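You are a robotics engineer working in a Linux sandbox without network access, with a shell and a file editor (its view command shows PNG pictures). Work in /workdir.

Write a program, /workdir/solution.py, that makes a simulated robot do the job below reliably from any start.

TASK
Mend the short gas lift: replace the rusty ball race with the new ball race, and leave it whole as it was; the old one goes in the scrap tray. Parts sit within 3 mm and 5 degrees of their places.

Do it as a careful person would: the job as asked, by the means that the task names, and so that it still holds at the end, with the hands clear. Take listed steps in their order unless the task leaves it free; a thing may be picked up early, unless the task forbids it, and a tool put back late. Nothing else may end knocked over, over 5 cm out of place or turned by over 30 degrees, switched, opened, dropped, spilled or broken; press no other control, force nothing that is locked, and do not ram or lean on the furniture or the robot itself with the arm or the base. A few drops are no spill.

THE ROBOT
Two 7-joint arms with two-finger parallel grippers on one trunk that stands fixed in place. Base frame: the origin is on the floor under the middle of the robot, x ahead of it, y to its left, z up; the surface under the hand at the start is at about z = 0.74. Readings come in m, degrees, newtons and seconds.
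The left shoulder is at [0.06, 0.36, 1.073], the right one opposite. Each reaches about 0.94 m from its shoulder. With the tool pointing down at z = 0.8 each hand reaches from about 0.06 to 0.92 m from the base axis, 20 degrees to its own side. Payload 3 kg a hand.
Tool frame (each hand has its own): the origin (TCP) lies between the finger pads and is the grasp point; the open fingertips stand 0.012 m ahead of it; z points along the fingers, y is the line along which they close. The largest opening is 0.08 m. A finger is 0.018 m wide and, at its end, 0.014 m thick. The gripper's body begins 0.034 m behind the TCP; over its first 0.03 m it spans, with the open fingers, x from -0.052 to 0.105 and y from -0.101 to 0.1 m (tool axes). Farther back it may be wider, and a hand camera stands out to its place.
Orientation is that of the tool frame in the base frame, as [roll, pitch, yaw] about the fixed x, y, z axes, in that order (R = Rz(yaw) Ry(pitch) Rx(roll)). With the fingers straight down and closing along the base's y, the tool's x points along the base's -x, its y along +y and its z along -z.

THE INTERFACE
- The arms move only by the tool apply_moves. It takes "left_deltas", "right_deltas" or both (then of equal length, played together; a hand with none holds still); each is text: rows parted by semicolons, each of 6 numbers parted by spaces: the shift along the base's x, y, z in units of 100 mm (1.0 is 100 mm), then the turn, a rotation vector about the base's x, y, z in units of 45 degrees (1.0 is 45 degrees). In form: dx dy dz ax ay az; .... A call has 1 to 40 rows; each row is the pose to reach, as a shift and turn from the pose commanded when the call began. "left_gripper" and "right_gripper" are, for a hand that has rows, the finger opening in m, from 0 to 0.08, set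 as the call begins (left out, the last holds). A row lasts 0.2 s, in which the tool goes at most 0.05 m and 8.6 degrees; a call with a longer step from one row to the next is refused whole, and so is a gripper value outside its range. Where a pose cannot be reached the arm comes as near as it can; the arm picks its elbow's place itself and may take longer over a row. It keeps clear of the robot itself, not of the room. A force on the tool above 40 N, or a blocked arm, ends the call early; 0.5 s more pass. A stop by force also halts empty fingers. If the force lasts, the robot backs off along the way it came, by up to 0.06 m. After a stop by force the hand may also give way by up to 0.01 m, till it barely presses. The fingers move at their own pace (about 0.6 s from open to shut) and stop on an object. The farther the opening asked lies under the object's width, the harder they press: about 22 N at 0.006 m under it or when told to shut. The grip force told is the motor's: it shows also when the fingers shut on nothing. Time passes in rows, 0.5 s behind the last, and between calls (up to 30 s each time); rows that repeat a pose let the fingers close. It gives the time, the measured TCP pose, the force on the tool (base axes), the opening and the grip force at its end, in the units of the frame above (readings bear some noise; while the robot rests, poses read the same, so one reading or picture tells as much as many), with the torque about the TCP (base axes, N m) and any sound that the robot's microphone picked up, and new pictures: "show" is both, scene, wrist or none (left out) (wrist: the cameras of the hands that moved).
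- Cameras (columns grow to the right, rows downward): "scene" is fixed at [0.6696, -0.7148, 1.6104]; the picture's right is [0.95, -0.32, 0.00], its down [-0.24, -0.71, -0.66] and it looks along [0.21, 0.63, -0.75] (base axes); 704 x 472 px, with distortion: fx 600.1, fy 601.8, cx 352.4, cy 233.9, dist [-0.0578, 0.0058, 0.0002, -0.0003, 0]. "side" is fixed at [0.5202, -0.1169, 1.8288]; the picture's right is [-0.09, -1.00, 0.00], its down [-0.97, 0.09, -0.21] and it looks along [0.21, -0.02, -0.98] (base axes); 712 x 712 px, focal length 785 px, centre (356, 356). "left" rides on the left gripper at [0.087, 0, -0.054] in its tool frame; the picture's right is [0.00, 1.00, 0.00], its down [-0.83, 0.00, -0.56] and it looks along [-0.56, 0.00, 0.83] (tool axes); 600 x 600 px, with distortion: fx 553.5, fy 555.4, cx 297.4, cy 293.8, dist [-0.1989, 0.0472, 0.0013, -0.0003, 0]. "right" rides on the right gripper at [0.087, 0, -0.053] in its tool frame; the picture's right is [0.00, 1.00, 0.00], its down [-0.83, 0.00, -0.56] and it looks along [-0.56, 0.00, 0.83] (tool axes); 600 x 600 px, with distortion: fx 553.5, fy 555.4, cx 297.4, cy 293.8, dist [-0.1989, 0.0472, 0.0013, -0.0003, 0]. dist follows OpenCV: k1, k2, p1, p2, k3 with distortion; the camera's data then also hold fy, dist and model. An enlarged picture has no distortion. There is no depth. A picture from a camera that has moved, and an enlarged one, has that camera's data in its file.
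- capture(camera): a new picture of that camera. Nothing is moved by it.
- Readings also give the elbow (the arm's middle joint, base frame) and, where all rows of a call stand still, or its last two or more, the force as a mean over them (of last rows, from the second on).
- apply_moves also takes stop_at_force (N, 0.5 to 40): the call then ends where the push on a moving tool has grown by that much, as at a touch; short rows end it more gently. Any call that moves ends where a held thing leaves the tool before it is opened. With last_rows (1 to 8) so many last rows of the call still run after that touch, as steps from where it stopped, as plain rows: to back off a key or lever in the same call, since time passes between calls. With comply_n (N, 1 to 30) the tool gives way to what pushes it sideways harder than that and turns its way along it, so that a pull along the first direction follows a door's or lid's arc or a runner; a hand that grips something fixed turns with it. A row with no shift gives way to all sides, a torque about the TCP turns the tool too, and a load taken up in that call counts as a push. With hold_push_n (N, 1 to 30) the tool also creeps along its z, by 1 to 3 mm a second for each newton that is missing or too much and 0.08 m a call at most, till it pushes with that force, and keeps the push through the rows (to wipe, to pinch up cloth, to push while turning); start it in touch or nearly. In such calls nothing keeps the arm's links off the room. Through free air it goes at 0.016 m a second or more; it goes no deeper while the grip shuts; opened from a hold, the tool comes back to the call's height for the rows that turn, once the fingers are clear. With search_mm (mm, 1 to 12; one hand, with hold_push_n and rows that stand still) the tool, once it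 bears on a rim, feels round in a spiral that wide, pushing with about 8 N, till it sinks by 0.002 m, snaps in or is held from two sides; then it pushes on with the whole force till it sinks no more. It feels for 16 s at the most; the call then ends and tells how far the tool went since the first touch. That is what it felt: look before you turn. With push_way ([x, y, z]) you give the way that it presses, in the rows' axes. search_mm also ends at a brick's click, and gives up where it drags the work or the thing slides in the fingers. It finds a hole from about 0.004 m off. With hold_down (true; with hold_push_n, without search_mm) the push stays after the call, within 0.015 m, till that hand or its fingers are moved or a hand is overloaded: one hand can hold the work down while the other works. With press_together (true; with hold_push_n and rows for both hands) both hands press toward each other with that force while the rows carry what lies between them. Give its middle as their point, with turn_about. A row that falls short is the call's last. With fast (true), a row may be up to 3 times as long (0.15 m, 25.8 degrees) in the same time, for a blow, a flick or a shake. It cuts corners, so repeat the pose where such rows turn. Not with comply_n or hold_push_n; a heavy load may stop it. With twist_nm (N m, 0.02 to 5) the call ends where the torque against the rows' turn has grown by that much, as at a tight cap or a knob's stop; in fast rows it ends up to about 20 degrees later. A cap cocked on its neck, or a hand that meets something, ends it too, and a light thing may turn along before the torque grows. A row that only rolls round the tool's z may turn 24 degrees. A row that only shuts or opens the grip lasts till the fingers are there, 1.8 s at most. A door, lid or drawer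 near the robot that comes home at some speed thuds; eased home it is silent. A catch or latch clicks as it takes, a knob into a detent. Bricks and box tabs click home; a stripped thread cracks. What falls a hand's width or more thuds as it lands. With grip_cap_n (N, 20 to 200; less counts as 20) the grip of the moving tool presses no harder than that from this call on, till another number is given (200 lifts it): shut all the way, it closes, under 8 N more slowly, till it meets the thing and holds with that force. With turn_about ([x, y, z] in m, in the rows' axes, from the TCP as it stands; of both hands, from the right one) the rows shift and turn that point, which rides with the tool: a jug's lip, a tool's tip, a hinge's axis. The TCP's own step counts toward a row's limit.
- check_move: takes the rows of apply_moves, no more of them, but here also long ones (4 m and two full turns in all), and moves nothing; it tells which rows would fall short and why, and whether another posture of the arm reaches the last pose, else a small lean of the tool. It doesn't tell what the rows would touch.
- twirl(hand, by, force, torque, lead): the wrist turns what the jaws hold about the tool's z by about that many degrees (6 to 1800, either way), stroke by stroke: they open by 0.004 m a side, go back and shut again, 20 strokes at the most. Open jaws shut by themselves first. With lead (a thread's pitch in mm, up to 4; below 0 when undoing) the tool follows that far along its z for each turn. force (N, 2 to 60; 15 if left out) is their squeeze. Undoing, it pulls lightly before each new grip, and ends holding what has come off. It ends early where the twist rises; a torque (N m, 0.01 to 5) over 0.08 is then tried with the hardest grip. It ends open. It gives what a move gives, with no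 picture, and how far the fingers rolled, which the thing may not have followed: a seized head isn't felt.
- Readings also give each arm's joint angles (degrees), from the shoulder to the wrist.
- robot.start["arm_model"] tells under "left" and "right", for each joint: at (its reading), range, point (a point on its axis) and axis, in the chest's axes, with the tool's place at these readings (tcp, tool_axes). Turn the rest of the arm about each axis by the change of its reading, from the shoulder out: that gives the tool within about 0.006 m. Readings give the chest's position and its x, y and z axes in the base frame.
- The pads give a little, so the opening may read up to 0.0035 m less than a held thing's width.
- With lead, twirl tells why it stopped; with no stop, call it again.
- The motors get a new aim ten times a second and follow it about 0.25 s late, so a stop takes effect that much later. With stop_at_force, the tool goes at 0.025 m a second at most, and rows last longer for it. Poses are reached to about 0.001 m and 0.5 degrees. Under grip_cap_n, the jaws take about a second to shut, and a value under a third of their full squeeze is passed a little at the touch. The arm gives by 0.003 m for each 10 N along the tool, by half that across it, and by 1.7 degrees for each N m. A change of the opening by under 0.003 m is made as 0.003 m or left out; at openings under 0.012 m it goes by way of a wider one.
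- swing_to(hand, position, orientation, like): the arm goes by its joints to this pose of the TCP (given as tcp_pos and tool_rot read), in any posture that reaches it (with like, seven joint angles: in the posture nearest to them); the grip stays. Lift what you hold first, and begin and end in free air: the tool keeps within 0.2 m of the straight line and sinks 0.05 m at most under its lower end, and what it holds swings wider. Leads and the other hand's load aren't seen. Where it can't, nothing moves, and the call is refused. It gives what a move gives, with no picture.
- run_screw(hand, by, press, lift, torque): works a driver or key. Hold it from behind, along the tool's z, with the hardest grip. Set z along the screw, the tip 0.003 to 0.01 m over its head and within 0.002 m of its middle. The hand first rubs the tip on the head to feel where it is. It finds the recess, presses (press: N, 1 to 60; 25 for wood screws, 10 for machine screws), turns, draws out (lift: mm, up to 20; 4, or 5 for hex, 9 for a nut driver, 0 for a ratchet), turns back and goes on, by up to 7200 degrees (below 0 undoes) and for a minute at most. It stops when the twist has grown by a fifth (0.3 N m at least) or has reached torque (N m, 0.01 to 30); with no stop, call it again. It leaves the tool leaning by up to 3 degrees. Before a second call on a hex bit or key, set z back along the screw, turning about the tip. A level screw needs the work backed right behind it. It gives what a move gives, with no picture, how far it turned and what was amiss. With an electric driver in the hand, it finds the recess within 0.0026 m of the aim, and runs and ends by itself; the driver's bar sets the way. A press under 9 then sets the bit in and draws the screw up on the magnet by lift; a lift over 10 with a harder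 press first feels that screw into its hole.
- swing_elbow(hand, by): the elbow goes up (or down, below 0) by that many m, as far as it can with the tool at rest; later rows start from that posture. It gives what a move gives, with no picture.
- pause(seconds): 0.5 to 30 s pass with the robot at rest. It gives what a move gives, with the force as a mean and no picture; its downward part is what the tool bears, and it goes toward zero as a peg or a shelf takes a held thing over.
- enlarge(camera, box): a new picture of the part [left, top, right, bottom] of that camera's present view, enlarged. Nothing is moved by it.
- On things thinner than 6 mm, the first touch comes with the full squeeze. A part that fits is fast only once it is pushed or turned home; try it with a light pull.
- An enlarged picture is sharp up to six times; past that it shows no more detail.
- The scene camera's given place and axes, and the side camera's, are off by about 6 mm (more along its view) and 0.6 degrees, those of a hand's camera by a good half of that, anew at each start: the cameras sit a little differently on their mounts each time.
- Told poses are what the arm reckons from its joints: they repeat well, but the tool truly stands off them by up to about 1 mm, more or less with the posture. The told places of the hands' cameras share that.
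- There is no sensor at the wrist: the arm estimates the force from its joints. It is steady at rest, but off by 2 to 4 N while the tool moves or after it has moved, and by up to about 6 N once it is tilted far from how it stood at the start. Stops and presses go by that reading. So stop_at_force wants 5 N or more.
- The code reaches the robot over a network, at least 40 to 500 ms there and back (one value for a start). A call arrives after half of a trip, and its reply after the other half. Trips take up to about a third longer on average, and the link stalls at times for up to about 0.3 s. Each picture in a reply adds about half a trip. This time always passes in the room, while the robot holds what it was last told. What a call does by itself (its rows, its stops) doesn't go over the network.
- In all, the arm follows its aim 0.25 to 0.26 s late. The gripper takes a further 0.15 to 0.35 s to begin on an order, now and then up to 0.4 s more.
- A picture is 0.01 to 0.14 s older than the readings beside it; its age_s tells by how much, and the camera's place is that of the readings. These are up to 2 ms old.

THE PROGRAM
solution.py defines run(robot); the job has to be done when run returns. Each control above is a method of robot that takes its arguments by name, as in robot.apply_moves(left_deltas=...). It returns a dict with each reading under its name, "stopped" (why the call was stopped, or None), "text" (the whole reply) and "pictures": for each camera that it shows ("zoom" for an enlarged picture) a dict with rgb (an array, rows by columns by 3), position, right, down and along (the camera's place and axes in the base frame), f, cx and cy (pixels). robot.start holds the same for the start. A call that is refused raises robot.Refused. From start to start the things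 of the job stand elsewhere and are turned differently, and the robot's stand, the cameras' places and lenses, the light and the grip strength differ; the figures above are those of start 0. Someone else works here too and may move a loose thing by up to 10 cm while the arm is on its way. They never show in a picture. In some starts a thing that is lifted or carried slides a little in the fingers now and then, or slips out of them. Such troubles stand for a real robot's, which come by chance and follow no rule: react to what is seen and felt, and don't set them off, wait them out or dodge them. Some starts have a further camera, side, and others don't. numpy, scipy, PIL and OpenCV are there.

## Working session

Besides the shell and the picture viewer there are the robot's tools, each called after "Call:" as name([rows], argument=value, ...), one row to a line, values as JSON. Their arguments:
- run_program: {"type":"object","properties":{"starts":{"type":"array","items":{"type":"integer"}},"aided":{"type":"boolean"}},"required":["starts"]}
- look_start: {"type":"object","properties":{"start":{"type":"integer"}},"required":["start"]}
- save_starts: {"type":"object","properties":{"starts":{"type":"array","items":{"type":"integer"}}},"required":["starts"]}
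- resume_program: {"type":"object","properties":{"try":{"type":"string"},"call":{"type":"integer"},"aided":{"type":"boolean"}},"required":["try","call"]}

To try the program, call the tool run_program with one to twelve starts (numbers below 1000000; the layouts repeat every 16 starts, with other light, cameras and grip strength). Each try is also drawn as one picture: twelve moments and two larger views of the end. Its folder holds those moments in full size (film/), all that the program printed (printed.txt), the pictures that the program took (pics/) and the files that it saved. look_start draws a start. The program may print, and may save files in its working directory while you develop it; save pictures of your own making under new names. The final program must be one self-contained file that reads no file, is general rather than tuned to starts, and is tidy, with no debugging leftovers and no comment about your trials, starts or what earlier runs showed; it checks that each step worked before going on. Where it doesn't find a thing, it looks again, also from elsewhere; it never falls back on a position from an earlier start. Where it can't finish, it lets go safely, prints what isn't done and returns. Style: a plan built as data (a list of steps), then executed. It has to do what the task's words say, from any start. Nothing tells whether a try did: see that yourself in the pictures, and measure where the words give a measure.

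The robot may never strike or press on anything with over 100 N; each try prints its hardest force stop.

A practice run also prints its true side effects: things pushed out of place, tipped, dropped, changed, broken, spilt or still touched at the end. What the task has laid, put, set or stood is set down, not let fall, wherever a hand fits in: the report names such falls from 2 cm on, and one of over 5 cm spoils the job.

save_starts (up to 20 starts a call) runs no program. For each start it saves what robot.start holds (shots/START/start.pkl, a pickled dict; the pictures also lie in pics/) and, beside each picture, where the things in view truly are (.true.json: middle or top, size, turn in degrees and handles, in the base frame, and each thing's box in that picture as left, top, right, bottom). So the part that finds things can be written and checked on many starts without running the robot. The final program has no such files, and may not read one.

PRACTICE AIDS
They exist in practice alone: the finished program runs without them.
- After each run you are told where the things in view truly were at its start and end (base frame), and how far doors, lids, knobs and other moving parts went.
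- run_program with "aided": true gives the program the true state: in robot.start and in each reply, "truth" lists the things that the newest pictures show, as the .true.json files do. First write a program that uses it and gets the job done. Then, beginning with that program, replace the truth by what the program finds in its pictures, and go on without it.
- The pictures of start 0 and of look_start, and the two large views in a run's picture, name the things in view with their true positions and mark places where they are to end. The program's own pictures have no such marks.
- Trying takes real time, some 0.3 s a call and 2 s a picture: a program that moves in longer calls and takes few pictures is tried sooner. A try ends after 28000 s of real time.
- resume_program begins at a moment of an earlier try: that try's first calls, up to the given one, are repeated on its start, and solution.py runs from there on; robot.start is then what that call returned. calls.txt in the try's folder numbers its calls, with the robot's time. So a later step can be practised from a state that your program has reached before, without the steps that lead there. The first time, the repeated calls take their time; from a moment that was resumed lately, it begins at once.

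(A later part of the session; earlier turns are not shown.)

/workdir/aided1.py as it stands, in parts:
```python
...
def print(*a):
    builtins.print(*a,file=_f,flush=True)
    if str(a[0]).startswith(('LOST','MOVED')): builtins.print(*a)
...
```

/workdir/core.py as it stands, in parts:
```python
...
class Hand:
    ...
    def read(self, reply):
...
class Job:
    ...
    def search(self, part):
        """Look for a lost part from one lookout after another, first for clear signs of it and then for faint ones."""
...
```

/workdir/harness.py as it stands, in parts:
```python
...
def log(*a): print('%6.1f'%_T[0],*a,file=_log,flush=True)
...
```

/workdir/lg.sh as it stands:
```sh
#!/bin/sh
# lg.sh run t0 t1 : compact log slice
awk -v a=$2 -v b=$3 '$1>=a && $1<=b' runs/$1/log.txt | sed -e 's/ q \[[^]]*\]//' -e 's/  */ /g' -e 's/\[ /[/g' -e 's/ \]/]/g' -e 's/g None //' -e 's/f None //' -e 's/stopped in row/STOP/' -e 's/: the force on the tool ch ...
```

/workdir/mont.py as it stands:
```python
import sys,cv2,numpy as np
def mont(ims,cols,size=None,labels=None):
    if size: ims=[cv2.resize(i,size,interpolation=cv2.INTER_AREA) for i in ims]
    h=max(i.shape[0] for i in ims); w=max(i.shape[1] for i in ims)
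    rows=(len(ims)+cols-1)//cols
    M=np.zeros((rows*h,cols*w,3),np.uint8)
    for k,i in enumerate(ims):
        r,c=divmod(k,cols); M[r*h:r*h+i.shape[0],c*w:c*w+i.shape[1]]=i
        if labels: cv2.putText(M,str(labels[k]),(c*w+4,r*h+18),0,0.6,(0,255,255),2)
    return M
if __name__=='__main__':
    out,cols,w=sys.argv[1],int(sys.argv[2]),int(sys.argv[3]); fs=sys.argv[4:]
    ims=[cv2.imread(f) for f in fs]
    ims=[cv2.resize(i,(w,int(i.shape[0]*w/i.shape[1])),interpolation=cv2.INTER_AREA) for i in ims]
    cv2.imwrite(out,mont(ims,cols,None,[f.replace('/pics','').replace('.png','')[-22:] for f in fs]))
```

View /workdir/runs/015_start205/film.png

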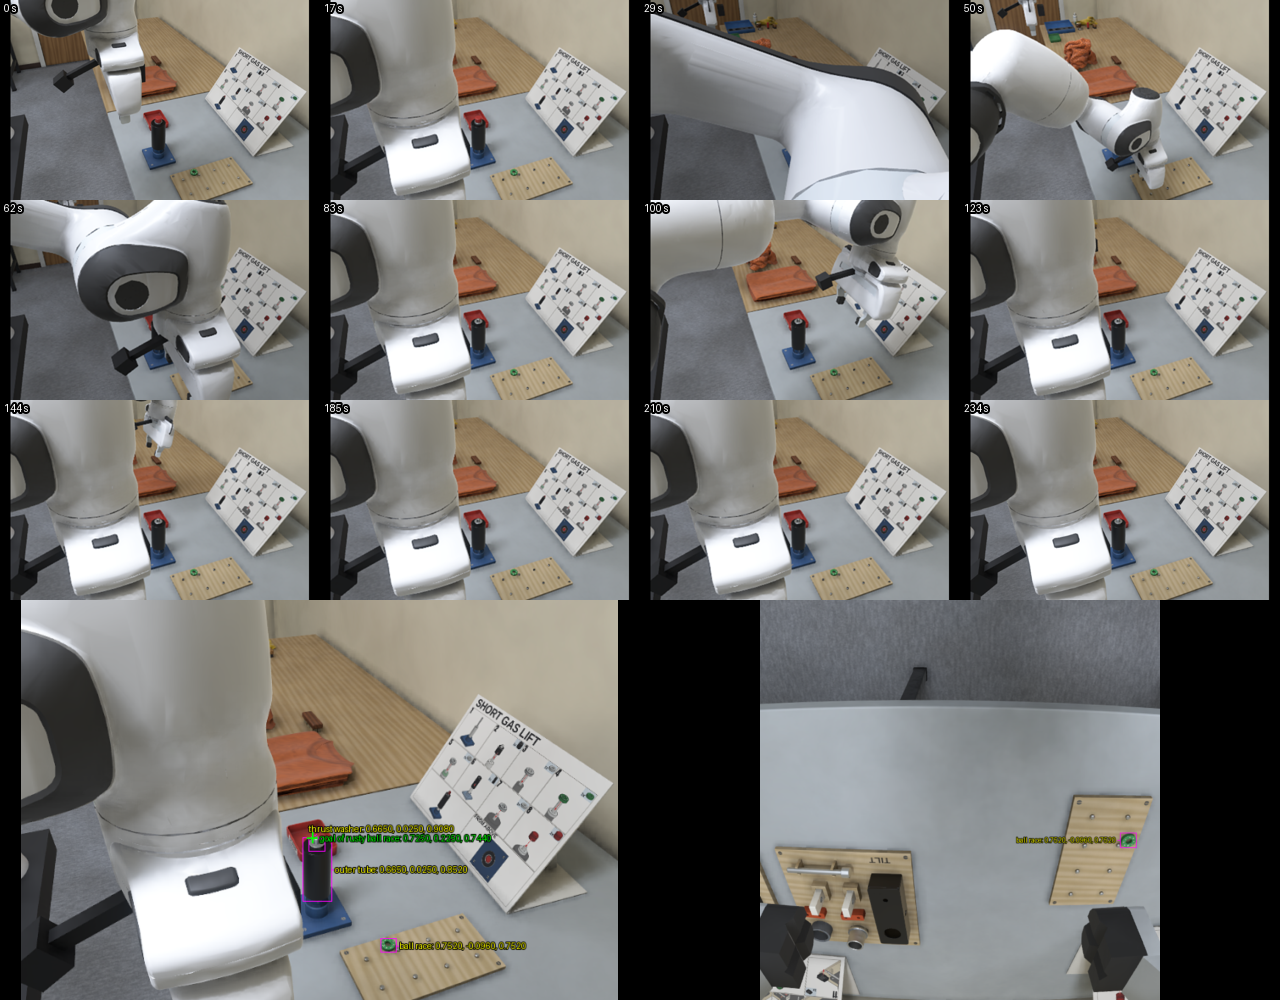

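Call:
run_program(starts=[212,213,214,215,216,217,218,219,220,221,222,223])

```text
start 212: the program ran to its end; ended at 400 s after 190 calls; force stops 0; side effects: none; picture: runs/016_start212/film.png
truly, at the start (base frame, m): ball race middle [0.705, -0.14, 0.752], turned 168.0 degrees; outer tube middle [0.665, -0.025, 0.852], turned -90.0 degrees; thrust washer middle [0.665, -0.025, 0.908], turned -90.0 degrees; retaining cap middle [0.665, -0.025, 0.92], turned -90.0 degrees; scrap tray top [0.725, 0.175, 0.744], turned -90.0 degrees; scrap tray middle [0.725, 0.175, 0.753], turned -90.0 degrees
truly, at the end (base frame, m): ball race middle [0.665, -0.025, 0.89], turned 99.0 degrees; outer tube middle [0.665, -0.025, 0.852], turned -90.0 degrees; thrust washer middle [0.665, -0.025, 0.908], turned -91.0 degrees; retaining cap middle [0.665, -0.025, 0.92], turned -120.0 degrees; rusty ball race middle [0.724, 0.177, 0.748], turned -90.0 degrees; scrap tray top [0.725, 0.175, 0.744], turned -90.0 degrees
 395.4 found rusty race [0.7223 0.1784 0.7465] [0. 0. 1.] 1s
The gas lift is whole again with the new race; the rusty one is in the scrap tray.
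 399.8 end cpu 35

start 213: the program ran to its end; ended at 364 s after 180 calls; force stops 0; side effects: none; picture: runs/016_start213/film.png
truly, at the start (base frame, m): ball race middle [0.812, -0.085, 0.752], turned -35.0 degrees; outer tube middle [0.665, 0.075, 0.852], turned -90.0 degrees; thrust washer middle [0.665, 0.075, 0.908], turned -90.0 degrees; retaining cap middle [0.665, 0.075, 0.92], turned -90.0 degrees; scrap tray top [0.725, 0.275, 0.744], turned -90.0 degrees
truly, at the end (base frame, m): ball race middle [0.665, 0.075, 0.89], turned -34.0 degrees; outer tube middle [0.665, 0.075, 0.852], turned -105.0 degrees; thrust washer middle [0.665, 0.075, 0.908], turned -90.0 degrees; retaining cap middle [0.665, 0.075, 0.92], turned -89.0 degrees; rusty ball race middle [0.724, 0.275, 0.748], turned -88.0 degrees; scrap tray top [0.725, 0.275, 0.744], turned -90.0 degrees
 360.5 found rusty race [0.7234 0.2751 0.7471] [0. 0. 1.] 1s
The gas lift is whole again with the new race; the rusty one is in the scrap tray.
 363.7 end cpu 34

start 214: the program ran to its end; ended at 446 s after 230 calls; force stops 0; side effects: none; picture: runs/016_start214/film.png
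truly, at the start (base frame, m): ball race middle [0.764, -0.176, 0.752], turned -168.0 degrees; outer tube middle [0.665, -0.025, 0.852], turned -90.0 degrees; thrust washer middle [0.665, -0.025, 0.908], turned -90.0 degrees; retaining cap middle [0.665, -0.025, 0.92], turned -90.0 degrees; scrap tray top [0.725, 0.175, 0.744], turned -90.0 degrees; scrap tray middle [0.725, 0.175, 0.753], turned -90.0 degrees
truly, at the end (base frame, m): ball race middle [0.665, -0.025, 0.89], turned -174.0 degrees; outer tube middle [0.664, -0.025, 0.852], turned -96.0 degrees; thrust washer middle [0.665, -0.025, 0.908], turned -90.0 degrees; retaining cap middle [0.665, -0.025, 0.92], turned 90.0 degrees; rusty ball race middle [0.724, 0.175, 0.748], turned -90.0 degrees; scrap tray top [0.725, 0.175, 0.744], turned -90.0 degrees
 152.2 SETBACK the part slipped out of the fingers
 161.0 found upper washer [ 0.7697 -0.3257  0.7429] [0. 0. 1.] 1s
 220.0 SETBACK the part slipped out of the fingers
 228.8 found new race [ 0.738  -0.1514  0.754 ] [0. 0. 1.] 1s
 302.4 SETBACK the part slipped out of the fingers
 310.4 found tube [0.7829 0.014  0.7908] [0. 0. 1.] 1s
 386.4 SETBACK the part slipped out of the fingers
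 396.3 found cap [0.6989 0.0808 0.7469] [0. 0. 1.] 3s
 442.5 found rusty race [0.7245 0.176  0.7477] [0. 0. 1.] 1s
The gas lift is whole again with the new race; the rusty one is in the scrap tray.
 446.4 end cpu 45

start 215: the program ran to its end; ended at 374 s after 181 calls; force stops 0; side effects: none; picture: runs/016_start215/film.png
truly, at the start (base frame, m): ball race middle [0.726, -0.222, 0.752], turned 147.0 degrees; outer tube middle [0.665, -0.075, 0.852], turned -90.0 degrees; thrust washer middle [0.665, -0.075, 0.908], turned -90.0 degrees; retaining cap middle [0.665, -0.075, 0.92], turned -90.0 degrees; scrap tray top [0.725, 0.125, 0.744], turned -90.0 degrees
truly, at the end (base frame, m): ball race middle [0.665, -0.075, 0.89], turned 156.0 degrees; outer tube middle [0.665, -0.075, 0.852], turned -61.0 degrees; thrust washer middle [0.665, -0.075, 0.908], turned -81.0 degrees; retaining cap middle [0.665, -0.075, 0.92], turned -120.0 degrees; rusty ball race middle [0.723, 0.124, 0.748], turned -82.0 degrees; scrap tray top [0.725, 0.125, 0.744], turned -90.0 degrees
 369.2 found rusty race [0.7233 0.1236 0.7459] [0. 0. 1.] 1s
The gas lift is whole again with the new race; the rusty one is in the scrap tray.
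 373.5 end cpu 35

start 216: the program ran to its end; ended at 543 s after 226 calls; force stops 0; side effects: gl cap on the floor; picture: runs/016_start216/film.png
truly, at the start (base frame, m): ball race middle [0.833, -0.07, 0.752], turned 105.0 degrees; outer tube middle [0.715, 0.075, 0.852], turned -90.0 degrees; thrust washer middle [0.715, 0.075, 0.908], turned -90.0 degrees; retaining cap middle [0.715, 0.075, 0.92], turned -90.0 degrees; scrap tray top [0.775, 0.275, 0.744], turned -90.0 degrees
truly, at the end (base frame, m): ball race middle [0.715, 0.075, 0.89], turned 83.0 degrees; outer tube middle [0.715, 0.075, 0.852], turned -90.0 degrees; thrust washer middle [0.715, 0.075, 0.908], turned -80.0 degrees; retaining cap middle [0.225, -0.006, 0.007], turned -114.0 degrees; rusty ball race middle [0.773, 0.275, 0.748], turned -104.0 degrees; scrap tray top [0.775, 0.275, 0.744], turned -90.0 degrees
 319.4 SETBACK the part slipped out of the fingers
 527.1 STUCK the part is nowhere to be seen
Could not set the cap on the rod: the part is nowhere to be seen.
Not done: set the cap on the rod; press the cap home; see that the rusty race is still in the tray
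 542.7 end cpu 156

start 217: the program ran to its end; ended at 379 s after 195 calls; force stops 0; side effects: none; picture: runs/016_start217/film.png
truly, at the start (base frame, m): ball race middle [0.865, -0.133, 0.752], turned -21.0 degrees; outer tube middle [0.665, 0.025, 0.852], turned -90.0 degrees; thrust washer middle [0.665, 0.025, 0.908], turned -90.0 degrees; retaining cap middle [0.665, 0.025, 0.92], turned -90.0 degrees; scrap tray top [0.725, 0.225, 0.744], turned -90.0 degrees; scrap tray middle [0.725, 0.225, 0.753], turned -90.0 degrees
truly, at the end (base frame, m): ball race middle [0.665, 0.025, 0.89], turned -6.0 degrees; outer tube middle [0.665, 0.025, 0.852], turned -120.0 degrees; thrust washer middle [0.665, 0.025, 0.908], turned -90.0 degrees; retaining cap middle [0.665, 0.025, 0.92], turned -120.0 degrees; rusty ball race middle [0.725, 0.225, 0.748], turned -90.0 degrees; scrap tray top [0.725, 0.225, 0.744], turned -90.0 degrees
 375.3 found rusty race [0.7219 0.2224 0.7474] [0. 0. 1.] 1s
The gas lift is whole again with the new race; the rusty one is in the scrap tray.
 379.3 end cpu 35

start 218: the program ran to its end; ended at 359 s after 191 calls; force stops 0; side effects: none; picture: runs/016_start218/film.png
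truly, at the start (base frame, m): ball race middle [0.747, -0.281, 0.752], turned 67.0 degrees; outer tube middle [0.665, -0.125, 0.852], turned -90.0 degrees; thrust washer middle [0.665, -0.125, 0.908], turned -90.0 degrees; retaining cap middle [0.665, -0.125, 0.92], turned -90.0 degrees; scrap tray top [0.725, 0.075, 0.744], turned -90.0 degrees
truly, at the end (base frame, m): ball race middle [0.665, -0.125, 0.89], turned -80.0 degrees; outer tube middle [0.664, -0.125, 0.852], turned -60.0 degrees; thrust washer middle [0.665, -0.125, 0.908], turned -158.0 degrees; retaining cap middle [0.665, -0.125, 0.92], turned -30.0 degrees; rusty ball race middle [0.724, 0.075, 0.748], turned -90.0 degrees; scrap tray top [0.725, 0.075, 0.744], turned -90.0 degrees
 197.6 SETBACK the part slipped out of the fingers
 202.9 found new race [ 0.6484 -0.2811  0.7475] [0. 0. 1.] 1s
 355.5 found rusty race [0.7232 0.0726 0.7475] [0. 0. 1.] 1s
The gas lift is whole again with the new race; the rusty one is in the scrap tray.
 359.3 end cpu 38

start 219: the program ran to its end; ended at 357 s after 181 calls; force stops 0; side effects: none; picture: runs/016_start219/film.png
truly, at the start (base frame, m): ball race middle [0.822, -0.276, 0.755], turned -70.0 degrees; outer tube middle [0.665, -0.075, 0.852], turned -90.0 degrees; thrust washer middle [0.665, -0.075, 0.908], turned -90.0 degrees; retaining cap middle [0.665, -0.075, 0.92], turned -90.0 degrees; scrap tray top [0.725, 0.125, 0.744], turned -90.0 degrees; scrap tray middle [0.725, 0.125, 0.753], turned -90.0 degrees
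truly, at the end (base frame, m): ball race middle [0.665, -0.075, 0.89], turned -82.0 degrees; outer tube middle [0.665, -0.075, 0.852], turned -75.0 degrees; thrust washer middle [0.665, -0.075, 0.908], turned -120.0 degrees; retaining cap middle [0.665, -0.075, 0.92], turned -90.0 degrees; rusty ball race middle [0.724, 0.126, 0.748], turned -91.0 degrees; scrap tray top [0.725, 0.125, 0.744], turned -90.0 degrees
 352.8 found rusty race [0.7223 0.1278 0.7464] [0. 0. 1.] 1s
The gas lift is whole again with the new race; the rusty one is in the scrap tray.
 356.8 end cpu 34

start 220: the program ran to its end; ended at 349 s after 179 calls; force stops 0; side effects: none; picture: runs/016_start220/film.png
truly, at the start (base frame, m): ball race middle [0.856, -0.183, 0.752], turned 88.0 degrees; outer tube middle [0.665, -0.025, 0.852], turned -90.0 degrees; thrust washer middle [0.665, -0.025, 0.908], turned -90.0 degrees; retaining cap middle [0.665, -0.025, 0.92], turned -90.0 degrees; scrap tray top [0.725, 0.175, 0.744], turned -90.0 degrees
truly, at the end (base frame, m): ball race middle [0.665, -0.025, 0.89], turned 85.0 degrees; outer tube middle [0.665, -0.025, 0.852], turned -59.0 degrees; thrust washer middle [0.665, -0.025, 0.908], turned -83.0 degrees; retaining cap middle [0.665, -0.025, 0.92], turned -120.0 degrees; rusty ball race middle [0.724, 0.175, 0.748], turned -91.0 degrees; scrap tray top [0.725, 0.175, 0.744], turned -90.0 degrees
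 344.7 found rusty race [0.725  0.1764 0.7475] [0. 0. 1.] 1s
The gas lift is whole again with the new race; the rusty one is in the scrap tray.
 348.6 end cpu 34

start 221: the program ran to its end; ended at 431 s after 187 calls; force stops 0; side effects: none; picture: runs/016_start221/film.png
truly, at the start (base frame, m): ball race middle [0.752, -0.096, 0.752], turned -84.0 degrees; outer tube middle [0.665, 0.025, 0.852], turned -90.0 degrees; thrust washer middle [0.665, 0.025, 0.908], turned -90.0 degrees; retaining cap middle [0.665, 0.025, 0.92], turned -90.0 degrees; scrap tray top [0.725, 0.225, 0.744], turned -90.0 degrees
truly, at the end (base frame, m): ball race middle [0.665, 0.025, 0.89], turned -160.0 degrees; outer tube middle [0.664, 0.025, 0.852], turned -90.0 degrees; thrust washer middle [0.665, 0.025, 0.908], turned -111.0 degrees; retaining cap middle [0.665, 0.025, 0.92], turned -89.0 degrees; rusty ball race middle [0.723, 0.225, 0.748], turned -90.0 degrees; scrap tray top [0.725, 0.225, 0.744], turned -90.0 degrees
 425.5 found rusty race [0.7226 0.2235 0.7488] [0. 0. 1.] 1s
The gas lift is whole again with the new race; the rusty one is in the scrap tray.
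 430.7 end cpu 34

start 222: the program ran to its end; ended at 340 s after 178 calls; force stops 0; side effects: none; picture: runs/016_start222/film.png
truly, at the start (base frame, m): ball race middle [0.773, -0.195, 0.752], turned -112.0 degrees; outer tube middle [0.665, -0.025, 0.852], turned -90.0 degrees; thrust washer middle [0.665, -0.025, 0.908], turned -90.0 degrees; retaining cap middle [0.665, -0.025, 0.92], turned -90.0 degrees; scrap tray top [0.725, 0.175, 0.744], turned -90.0 degrees
truly, at the end (base frame, m): ball race middle [0.665, -0.026, 0.89], turned -113.0 degrees; outer tube middle [0.666, -0.025, 0.852], turned -89.0 degrees; thrust washer middle [0.665, -0.025, 0.908], turned -90.0 degrees; retaining cap middle [0.665, -0.025, 0.92], turned -120.0 degrees; rusty ball race middle [0.723, 0.174, 0.748], turned -90.0 degrees; scrap tray top [0.725, 0.175, 0.744], turned -90.0 degrees
 336.6 found rusty race [0.724  0.1745 0.7476] [0. 0. 1.] 1s
The gas lift is whole again with the new race; the rusty one is in the scrap tray.
 340.3 end cpu 36

start 223: the program ran to its end; ended at 342 s after 181 calls; force stops 1, the hardest at 40 N; side effects: none; picture: runs/016_start223/film.png
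truly, at the start (base frame, m): ball race middle [0.867, -0.19, 0.752], turned -77.0 degrees; outer tube middle [0.665, -0.025, 0.852], turned -90.0 degrees; thrust washer middle [0.665, -0.025, 0.908], turned -90.0 degrees; retaining cap middle [0.665, -0.025, 0.92], turned -90.0 degrees; scrap tray top [0.725, 0.175, 0.744], turned -90.0 degrees
truly, at the end (base frame, m): ball race middle [0.665, -0.025, 0.89], turned -66.0 degrees; outer tube middle [0.664, -0.026, 0.852], turned -60.0 degrees; thrust washer middle [0.665, -0.025, 0.908], turned -81.0 degrees; retaining cap middle [0.665, -0.025, 0.92], turned -121.0 degrees; rusty ball race middle [0.724, 0.174, 0.748], turned -90.0 degrees; scrap tray top [0.725, 0.175, 0.744], turned -90.0 degrees
 337.8 found rusty race [0.722  0.1749 0.7465] [0. 0. 1.] 1s
The gas lift is whole again with the new race; the rusty one is in the scrap tray.
 341.6 end cpu 35
```

```bash
cd /workdir; ./lg.sh 016_start216 295 323 200 | head -40; grep -n -B3 -A3 "passed" runs/016_start223/log.txt | sed -e 's/ q \[[^]]*\]//' -e 's/  */ /g' | cut -c1-220; ls runs/016_start216/film
```

```text
 298.2 r n 11 f 10 [0.7134 0.0747 0.9177] [180. 5. 180.] F [2.0, -2.5, 5.4] w 0.0257 
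 298.2 thread True [0.2 -0. -0.7] [2. -2.5 5.4]
 299.7 r n 1 g 0.0392 [0.7133 0.0747 0.9178] [180. 5. 180.] F [-0.8, -1.7, 1.7] w 0.0387 
 301.0 r n 3 [0.7127 0.0744 0.9549] [180. 5. 180.] F [-0.3, -1.6, -1.8] w 0.0387 
 301.0 fit v47 WASHER [0.7138 0.0749 0.9089] [0. 0. 1.] m 0.60 d [-0.3 0.4 0.8] col [0.04 -0.09 -0.07] 0.5s
 301.0 ==== STEP bring ('cap', 'rod')
 301.0 TAKE cap rod [0.736 -0.2128 0.7469] [0. 0. 1.]
 301.0 plan cap rod right [0.736 -0.2128 0.7537 -0. 5. 0.] 0.1s
 306.3 r n 16 g 0.033 [0.7364 -0.2125 0.7935] [-180. 5. -180.] F [-0.7, -1.9, 2.1] w 0.0328 
 306.3 fit v48 CAP [0.736 -0.2128 0.747] [0. 0. 1.] m 0.60 d [0. -0. 0.1] col [0.77 -0.13 -0.91] 0.4s
 306.3 plan cap rod right [0.736 -0.2128 0.7538 0. 5. 0.] 0.1s
 309.9 r n 11 f 7 [0.7355 -0.2125 0.7534] [-180. 5. 180.] F [0.1, -0.8, 0.0] w 0.0328 
 311.1 r n 1 g 0.0 [0.7356 -0.2125 0.7538] [-180. 5. 180.] F [0.1, -0.8, 0.0] w 0.0213 
 312.2 r n 2 [0.7356 -0.2125 0.7538] [-180. 5. 180.] F [0.1, -0.8, -0.1] w 0.0213 
 313.8 r n 5 [0.7356 -0.2126 0.7888] [-180. 5. 180.] F [-0.2, -0.8, 1.2] w 0.0213 
 313.8 PUT cap rod bay [0.736 -0.212 0.7403]
 313.8 fit v49 CAP [0.7357 -0.2128 0.7826] [0. 0. 1.] m 0.57 d [0.1 -0.2 0.7] col [0.77 -0.08 -0.9] 0.4s
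 319.4 r n 30 [0.7203 -0.0136 0.9228] [180. 5. -159.] F [-0.9, -1.0, -0.4] w 0.0 STOP 22 (right hand): the held thing left the tool; the commanded pose is now th thud 
 319.4 SETBACK the part slipped out of the fingers
 320.6 r n 1 g 0.01 [0.7204 -0.0138 0.9224] [180. 5. -159.] F [-0.5, -0.8, -0.5] w 0.01 thud, thud 
 322.1 r n 4 [0.7205 -0.0138 0.9629] [180. 5. -159.] F [0.1, -0.8, 0.9] w 0.01 
 322.1 SEARCH cap [0.7203 -0.0136 0.9228]
86- 127.8 fit v23 WASHER [ 0.6647 -0.0253 0.9431] [0. 0. 1.] m 0.63 d [-0.7 0.4 0.8] col [ 0.06 -0.12 -0.25] 0.4s
87- 135.6 r n 33 g None f None [ 0.7687 -0.3245 0.7879] [-180. 0. -150.] F [-0.5, 0.3, -0.6] w 0.0249 
88- 135.6 fit v24 WASHER [ 0.7684 -0.324 0.7788] [-0.01 -0. 1. ] m 0.60 d [0.3 0.1 0.3] col [ 0.04 -0.07 -0.24] 0.4s
89: 138.9 r n 12 g None f 6 [ 0.7681 -0.3243 0.7538] [ 180. -0. -150.] F [2.0, -0.2, -0.3] w 0.0249 stopped in row 12 (right hand): the force on the tool passed its limit at 40 N (the readin 
90- 139.9 r n 1 g 0.0392 f None [ 0.768 -0.3244 0.7538] [ 180. -0. -150.] F [1.9, -0.2, 0.0] w 0.0389 
91- 141.1 r n 3 g None f None [ 0.7682 -0.3245 0.7937] [ 180. -0. -150.] F [0.6, 0.4, -2.5] w 0.0389 
92- 141.1 fit v25 WASHER [ 0.7675 -0.324 0.7437] [0. 0. 1.] m 0.80 d [-0.1 -0.2 -1.1] col [ 0.05 -0.1 -0.15] 0.5s
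00_0s.png
01_26s.png
02_58s.png
03_74s.png
04_105s.png
05_137s.png
06_178s.png
07_229s.png
08_295s.png
09_348s.png
10_439s.png
11_543s.png
```

View /workdir/runs/016_start216/film.png

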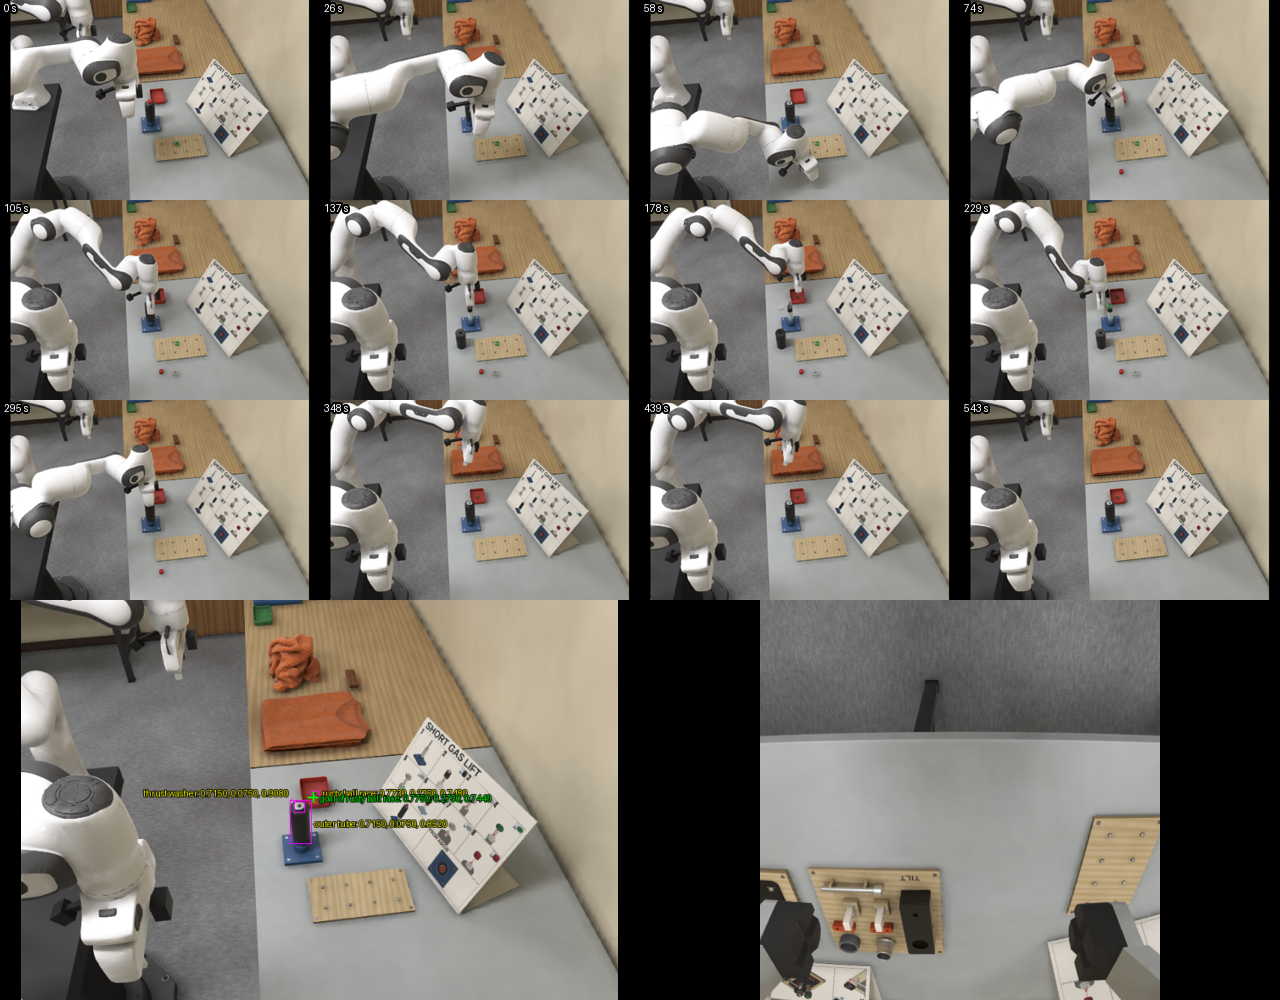

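```bash
cd /workdir && cat > t20.py <<'EOF'
import re,glob,numpy as np
np.set_printoptions(suppress=True,precision=3,linewidth=200)
num=lambda s:np.array(s.replace(',',' ').split(),float)
for d in sorted(glob.glob('runs/0[0-9][0-9]_*')):
    try: L=open(d+'/log.txt').read().split('\n')
    except: continue
    lift=None; name=None; prev=None
    for i,l in enumerate(L):
        m=re.search(r'lift \[([^\]]*)\] race',l)
        if m: lift=num(m[1])
        m=re.search(r'(TAKE|PUT) ([a-z ]+?) (rod|bay|tray) ',l)
        if m: name=m[2]+'>'+m[3]
        m=re.search(r'^\s*([\d.]+)\s+[lr] n (\d+) g \S+ f \S+ \[([^\]]*)\] \[([^\]]*)\]',l)
        if m and 'left the tool' in l and lift is not None and 'DROP' not in ''.join(L[i-4:i]):
            p=num(m[3])-lift; r=num(m[4]); end='?'
            for k in L[i:]:
                f=re.search(r'found ([a-z ]+) \[([^\]]*)\] \[([^\]]*)\]',k)
                if f: e=num(f[2])-lift; end='%s ax %s moved %.3f'%(e,num(f[3]),np.linalg.norm((e-p)[:2])); break
                if 'STUCK' in k: end='LOST'; break
            print(d[5:].ljust(13),name.ljust(18),p,'tilt %3.0f'%r[1],end)
EOF
python3 t20.py | sort -k2,3
```

```text
010_start2    top washer>bay     [-0.001 -0.004  0.209] tilt   0 [-0.002 -0.003  0.17 ] ax [0. 0. 1.] moved 0.001
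010_start7    upper washer>rod   [-0.025 -0.136  0.049] tilt   0 [-0.011 -0.117  0.004] ax [0. 0. 1.] moved 0.024
010_start14   new race>rod       [ 0.028 -0.047  0.211] tilt  -0 [ 0.041 -0.151  0.018] ax [0. 1. 0.] moved 0.104
010_start10   top washer>rod     [ 0.017 -0.059  0.2  ] tilt  -5 [ 0.07  -0.092  0.01 ] ax [0.01 0.36 0.93] moved 0.062
010_start10   top washer>rod     [ 0.033 -0.096  0.179] tilt  -0 [ 0.035 -0.113  0.012] ax [0. 0. 1.] moved 0.017
010_start13   tube>bay           [ 0.013 -0.136  0.143] tilt   0 [ 0.273 -0.855  0.031] ax [ 0.54  0.84 -0.  ] moved 0.765
010_start14   tube>bay           [ 0.02  -0.26   0.132] tilt   0 [ 0.004 -0.234  0.057] ax [-0.17 -0.2   0.96] moved 0.030
010_start14   tube>rod           [ 0.022 -0.301  0.132] tilt   0 [ 0.022 -0.301  0.051] ax [0. 0. 1.] moved 0.001
010_start10   upper washer>rod   [ 0.055 -0.329  0.05 ] tilt  -0 [ 0.054 -0.324  0.004] ax [0. 0. 1.] moved 0.005
011_start104  cap>bay            [ 0.006 -0.102  0.168] tilt   5 [0.182 0.008 0.007] ax [ 0.  0. -1.] moved 0.207
015_start205  cap>bay            [ 0.014 -0.165  0.094] tilt   0 LOST
013_start121  cap>rod            [ 0.025 -0.178  0.052] tilt -19 [ 0.027 -0.202  0.015] ax [0. 0. 1.] moved 0.025
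015_start201  cap>rod            [ 0.018 -0.222  0.049] tilt  -0 [ 0.03  -0.248  0.006] ax [0. 0. 1.] moved 0.029
016_start216  cap>rod            [ 0.006 -0.088  0.183] tilt   5 LOST
016_start214  cap>rod            [-0.008  0.029  0.215] tilt   0 [0.033 0.105 0.007] ax [0. 0. 1.] moved 0.086
016_start214  new race>rod       [ 0.074 -0.116  0.071] tilt   0 [ 0.072 -0.127  0.014] ax [0. 0. 1.] moved 0.011
016_start218  new race>rod       [ 0.021 -0.04   0.219] tilt   0 [-0.018 -0.157  0.008] ax [0. 0. 1.] moved 0.124
013_start128  top washer>bay     [ 0.051 -0.163  0.049] tilt  20 [ 0.055 -0.146  0.01 ] ax [0. 0. 1.] moved 0.018
013_start129  top washer>bay     [ 0.018 -0.143  0.154] tilt   0 [ 0.022 -0.141  0.016] ax [0. 0. 1.] moved 0.004
015_start203  top washer>rod     [ 0.018 -0.228  0.049] tilt  -0 [ 0.017 -0.249  0.002] ax [0. 0. 1.] moved 0.021
011_start112  tube>bay           [ 0.132 -0.055  0.134] tilt -51 [ 0.151 -0.04   0.027] ax [-0.01  1.   -0.03] moved 0.024
016_start214  tube>rod           [0.117 0.036 0.13 ] tilt  10 [0.117 0.038 0.051] ax [0. 0. 1.] moved 0.002
011_start105  upper washer>bay   [ 0.029 -0.079  0.186] tilt  -3 [ 0.138 -0.015  0.005] ax [0. 0. 1.] moved 0.126
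011_start105  upper washer>bay   [ 0.125 -0.122  0.052] tilt -46 [ 0.132 -0.092  0.007] ax [-0.04  0.39  0.92] moved 0.031
011_start113  upper washer>bay   [ 0.133 -0.367  0.043] tilt  22 [ 0.112 -0.389  0.004] ax [0. 0. 1.] moved 0.030
013_start121  upper washer>bay   [-0.019  0.078  0.181] tilt   0 [0.009 0.186 0.014] ax [-0.91  0.25  0.34] moved 0.112
013_start130  upper washer>bay   [ 0.046 -0.136  0.057] tilt   0 [ 0.072 -0.113  0.01 ] ax [0. 0. 1.] moved 0.035
015_start207  upper washer>bay   [-0.002 -0.001  0.215] tilt   0 [-0.002 -0.     0.158] ax [0. 0. 1.] moved 0.001
015_start207  upper washer>bay   [-0.002 -0.002  0.213] tilt  -0 [-0.001 -0.     0.158] ax [0. 0. 1.] moved 0.002
015_start210  upper washer>bay   [ 0.026 -0.074  0.194] tilt  -0 [-0.004 -0.07   0.004] ax [0. 0. 1.] moved 0.031
016_start214  upper washer>bay   [ 0.103 -0.3    0.019] tilt  -0 [ 0.104 -0.302  0.003] ax [0. 0. 1.] moved 0.002
015_start207  upper washer>rod   [ 0.054 -0.162  0.05 ] tilt   0 [ 0.061 -0.178  0.01 ] ax [0. 0. 1.] moved 0.018
```

```bash
cd /workdir && cat t12.py; cat vw.py
```

```text
# offline: play the whole plan's grasps and releases from survey views, print costs
from vw import *
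import glob,sys
class R: pass
for run in sorted(glob.glob(sys.argv[1])):
    n=int(run.split('start')[1])%16
    V=[v for v in views(run[5:],range(12)) if v and v.dist.any()][:8]
    r=R(); r.start=pickle.load(open(f'shots/{n}/start.pkl','rb')); job=Job(r); b=job.bench
    b.find_lift(V); b.map_table(V); b.find_tray(V); b.find_new_race(V); b.choose_bays(b.parts['tube'])
    out=[]
    for _,f,*a in PLAN:
        if f is not Job.bring: continue
        p=b.parts[a[0]]; op=2*p.shape.radius+0.018
        b.choose_bays(p); h,g,hold=b.plan(p,a[1],op,[]); on=b.on_rod(p)
        c0=b.rate(h,g[None],op,b.obstacles(p,not on),b.clear_of_rod(p)-p.middle[2] if on else .04)[0]
        c,q=b.release(h,p,hold,a[1]); h.pose=q
        p.middle=q[:3]+frames(q)@hold.middle
        out.append('%s%d/%d>%d/%d:%.0f'%(h.side[0],g[3],g[4],q[3],q[4],c+c0))
    print(n,(b.parts['tube'].bays[0]-b.lift)[:2].round(2),b.foreign[tuple(((b.lift[:2]+[.1,-.16]-GRID[0,0])/CELL).astype(int))],' '.join(out))
# dev: load views from views.pkl
import pickle,cv2,numpy as np
from core import *
from mont import mont
np.set_printoptions(suppress=True,precision=4,linewidth=200)
def views(run,only=None):
    out=[]
    for n,d in enumerate(pickle.load(open(f'runs/{run}/views.pkl','rb'))):
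        if only is not None and n not in only: out.append(None); continue
        v=View.__new__(View); v.rgb=cv2.imdecode(d['jpg'],1).astype(np.float32); v.fields={}
        for k in('eye','axes','focal','centre','dist','white','truth','pose','side','t','fits'): setattr(v,k,d[k])
        out.append(v)
    return out
def bgr(v): return np.ascontiguousarray(v.rgb[:,:,::-1]).astype(np.uint8)
def draw(v,im=None,least=0):
    im=bgr(v) if im is None else im
    for nm,m0,a0,m,a,s in v.fits:
        if s<least: continue
        P,_,W=globals()[nm].outline(v.eye,m[None],a[None])
        for u in v.pixels(P[0][W[0]>0]): cv2.circle(im,(int(round(u[0])),int(round(u[1]))),1,(0,255,0) if s>GOOD_MATCH else (0,0,255),-1)
    return im
if __name__=='__main__':
    import sys
    ids=[int(k) for k in sys.argv[2:]]; V=views(sys.argv[1],ids)
    cv2.imwrite('v/a.png',mont([draw(V[k]) for k in ids],min(len(ids),3 if len(ids)<7 else 4),(520,520) if len(ids)<7 else (400,400),[f'v{k} t{V[k].t:.0f}' for k in ids]))
```

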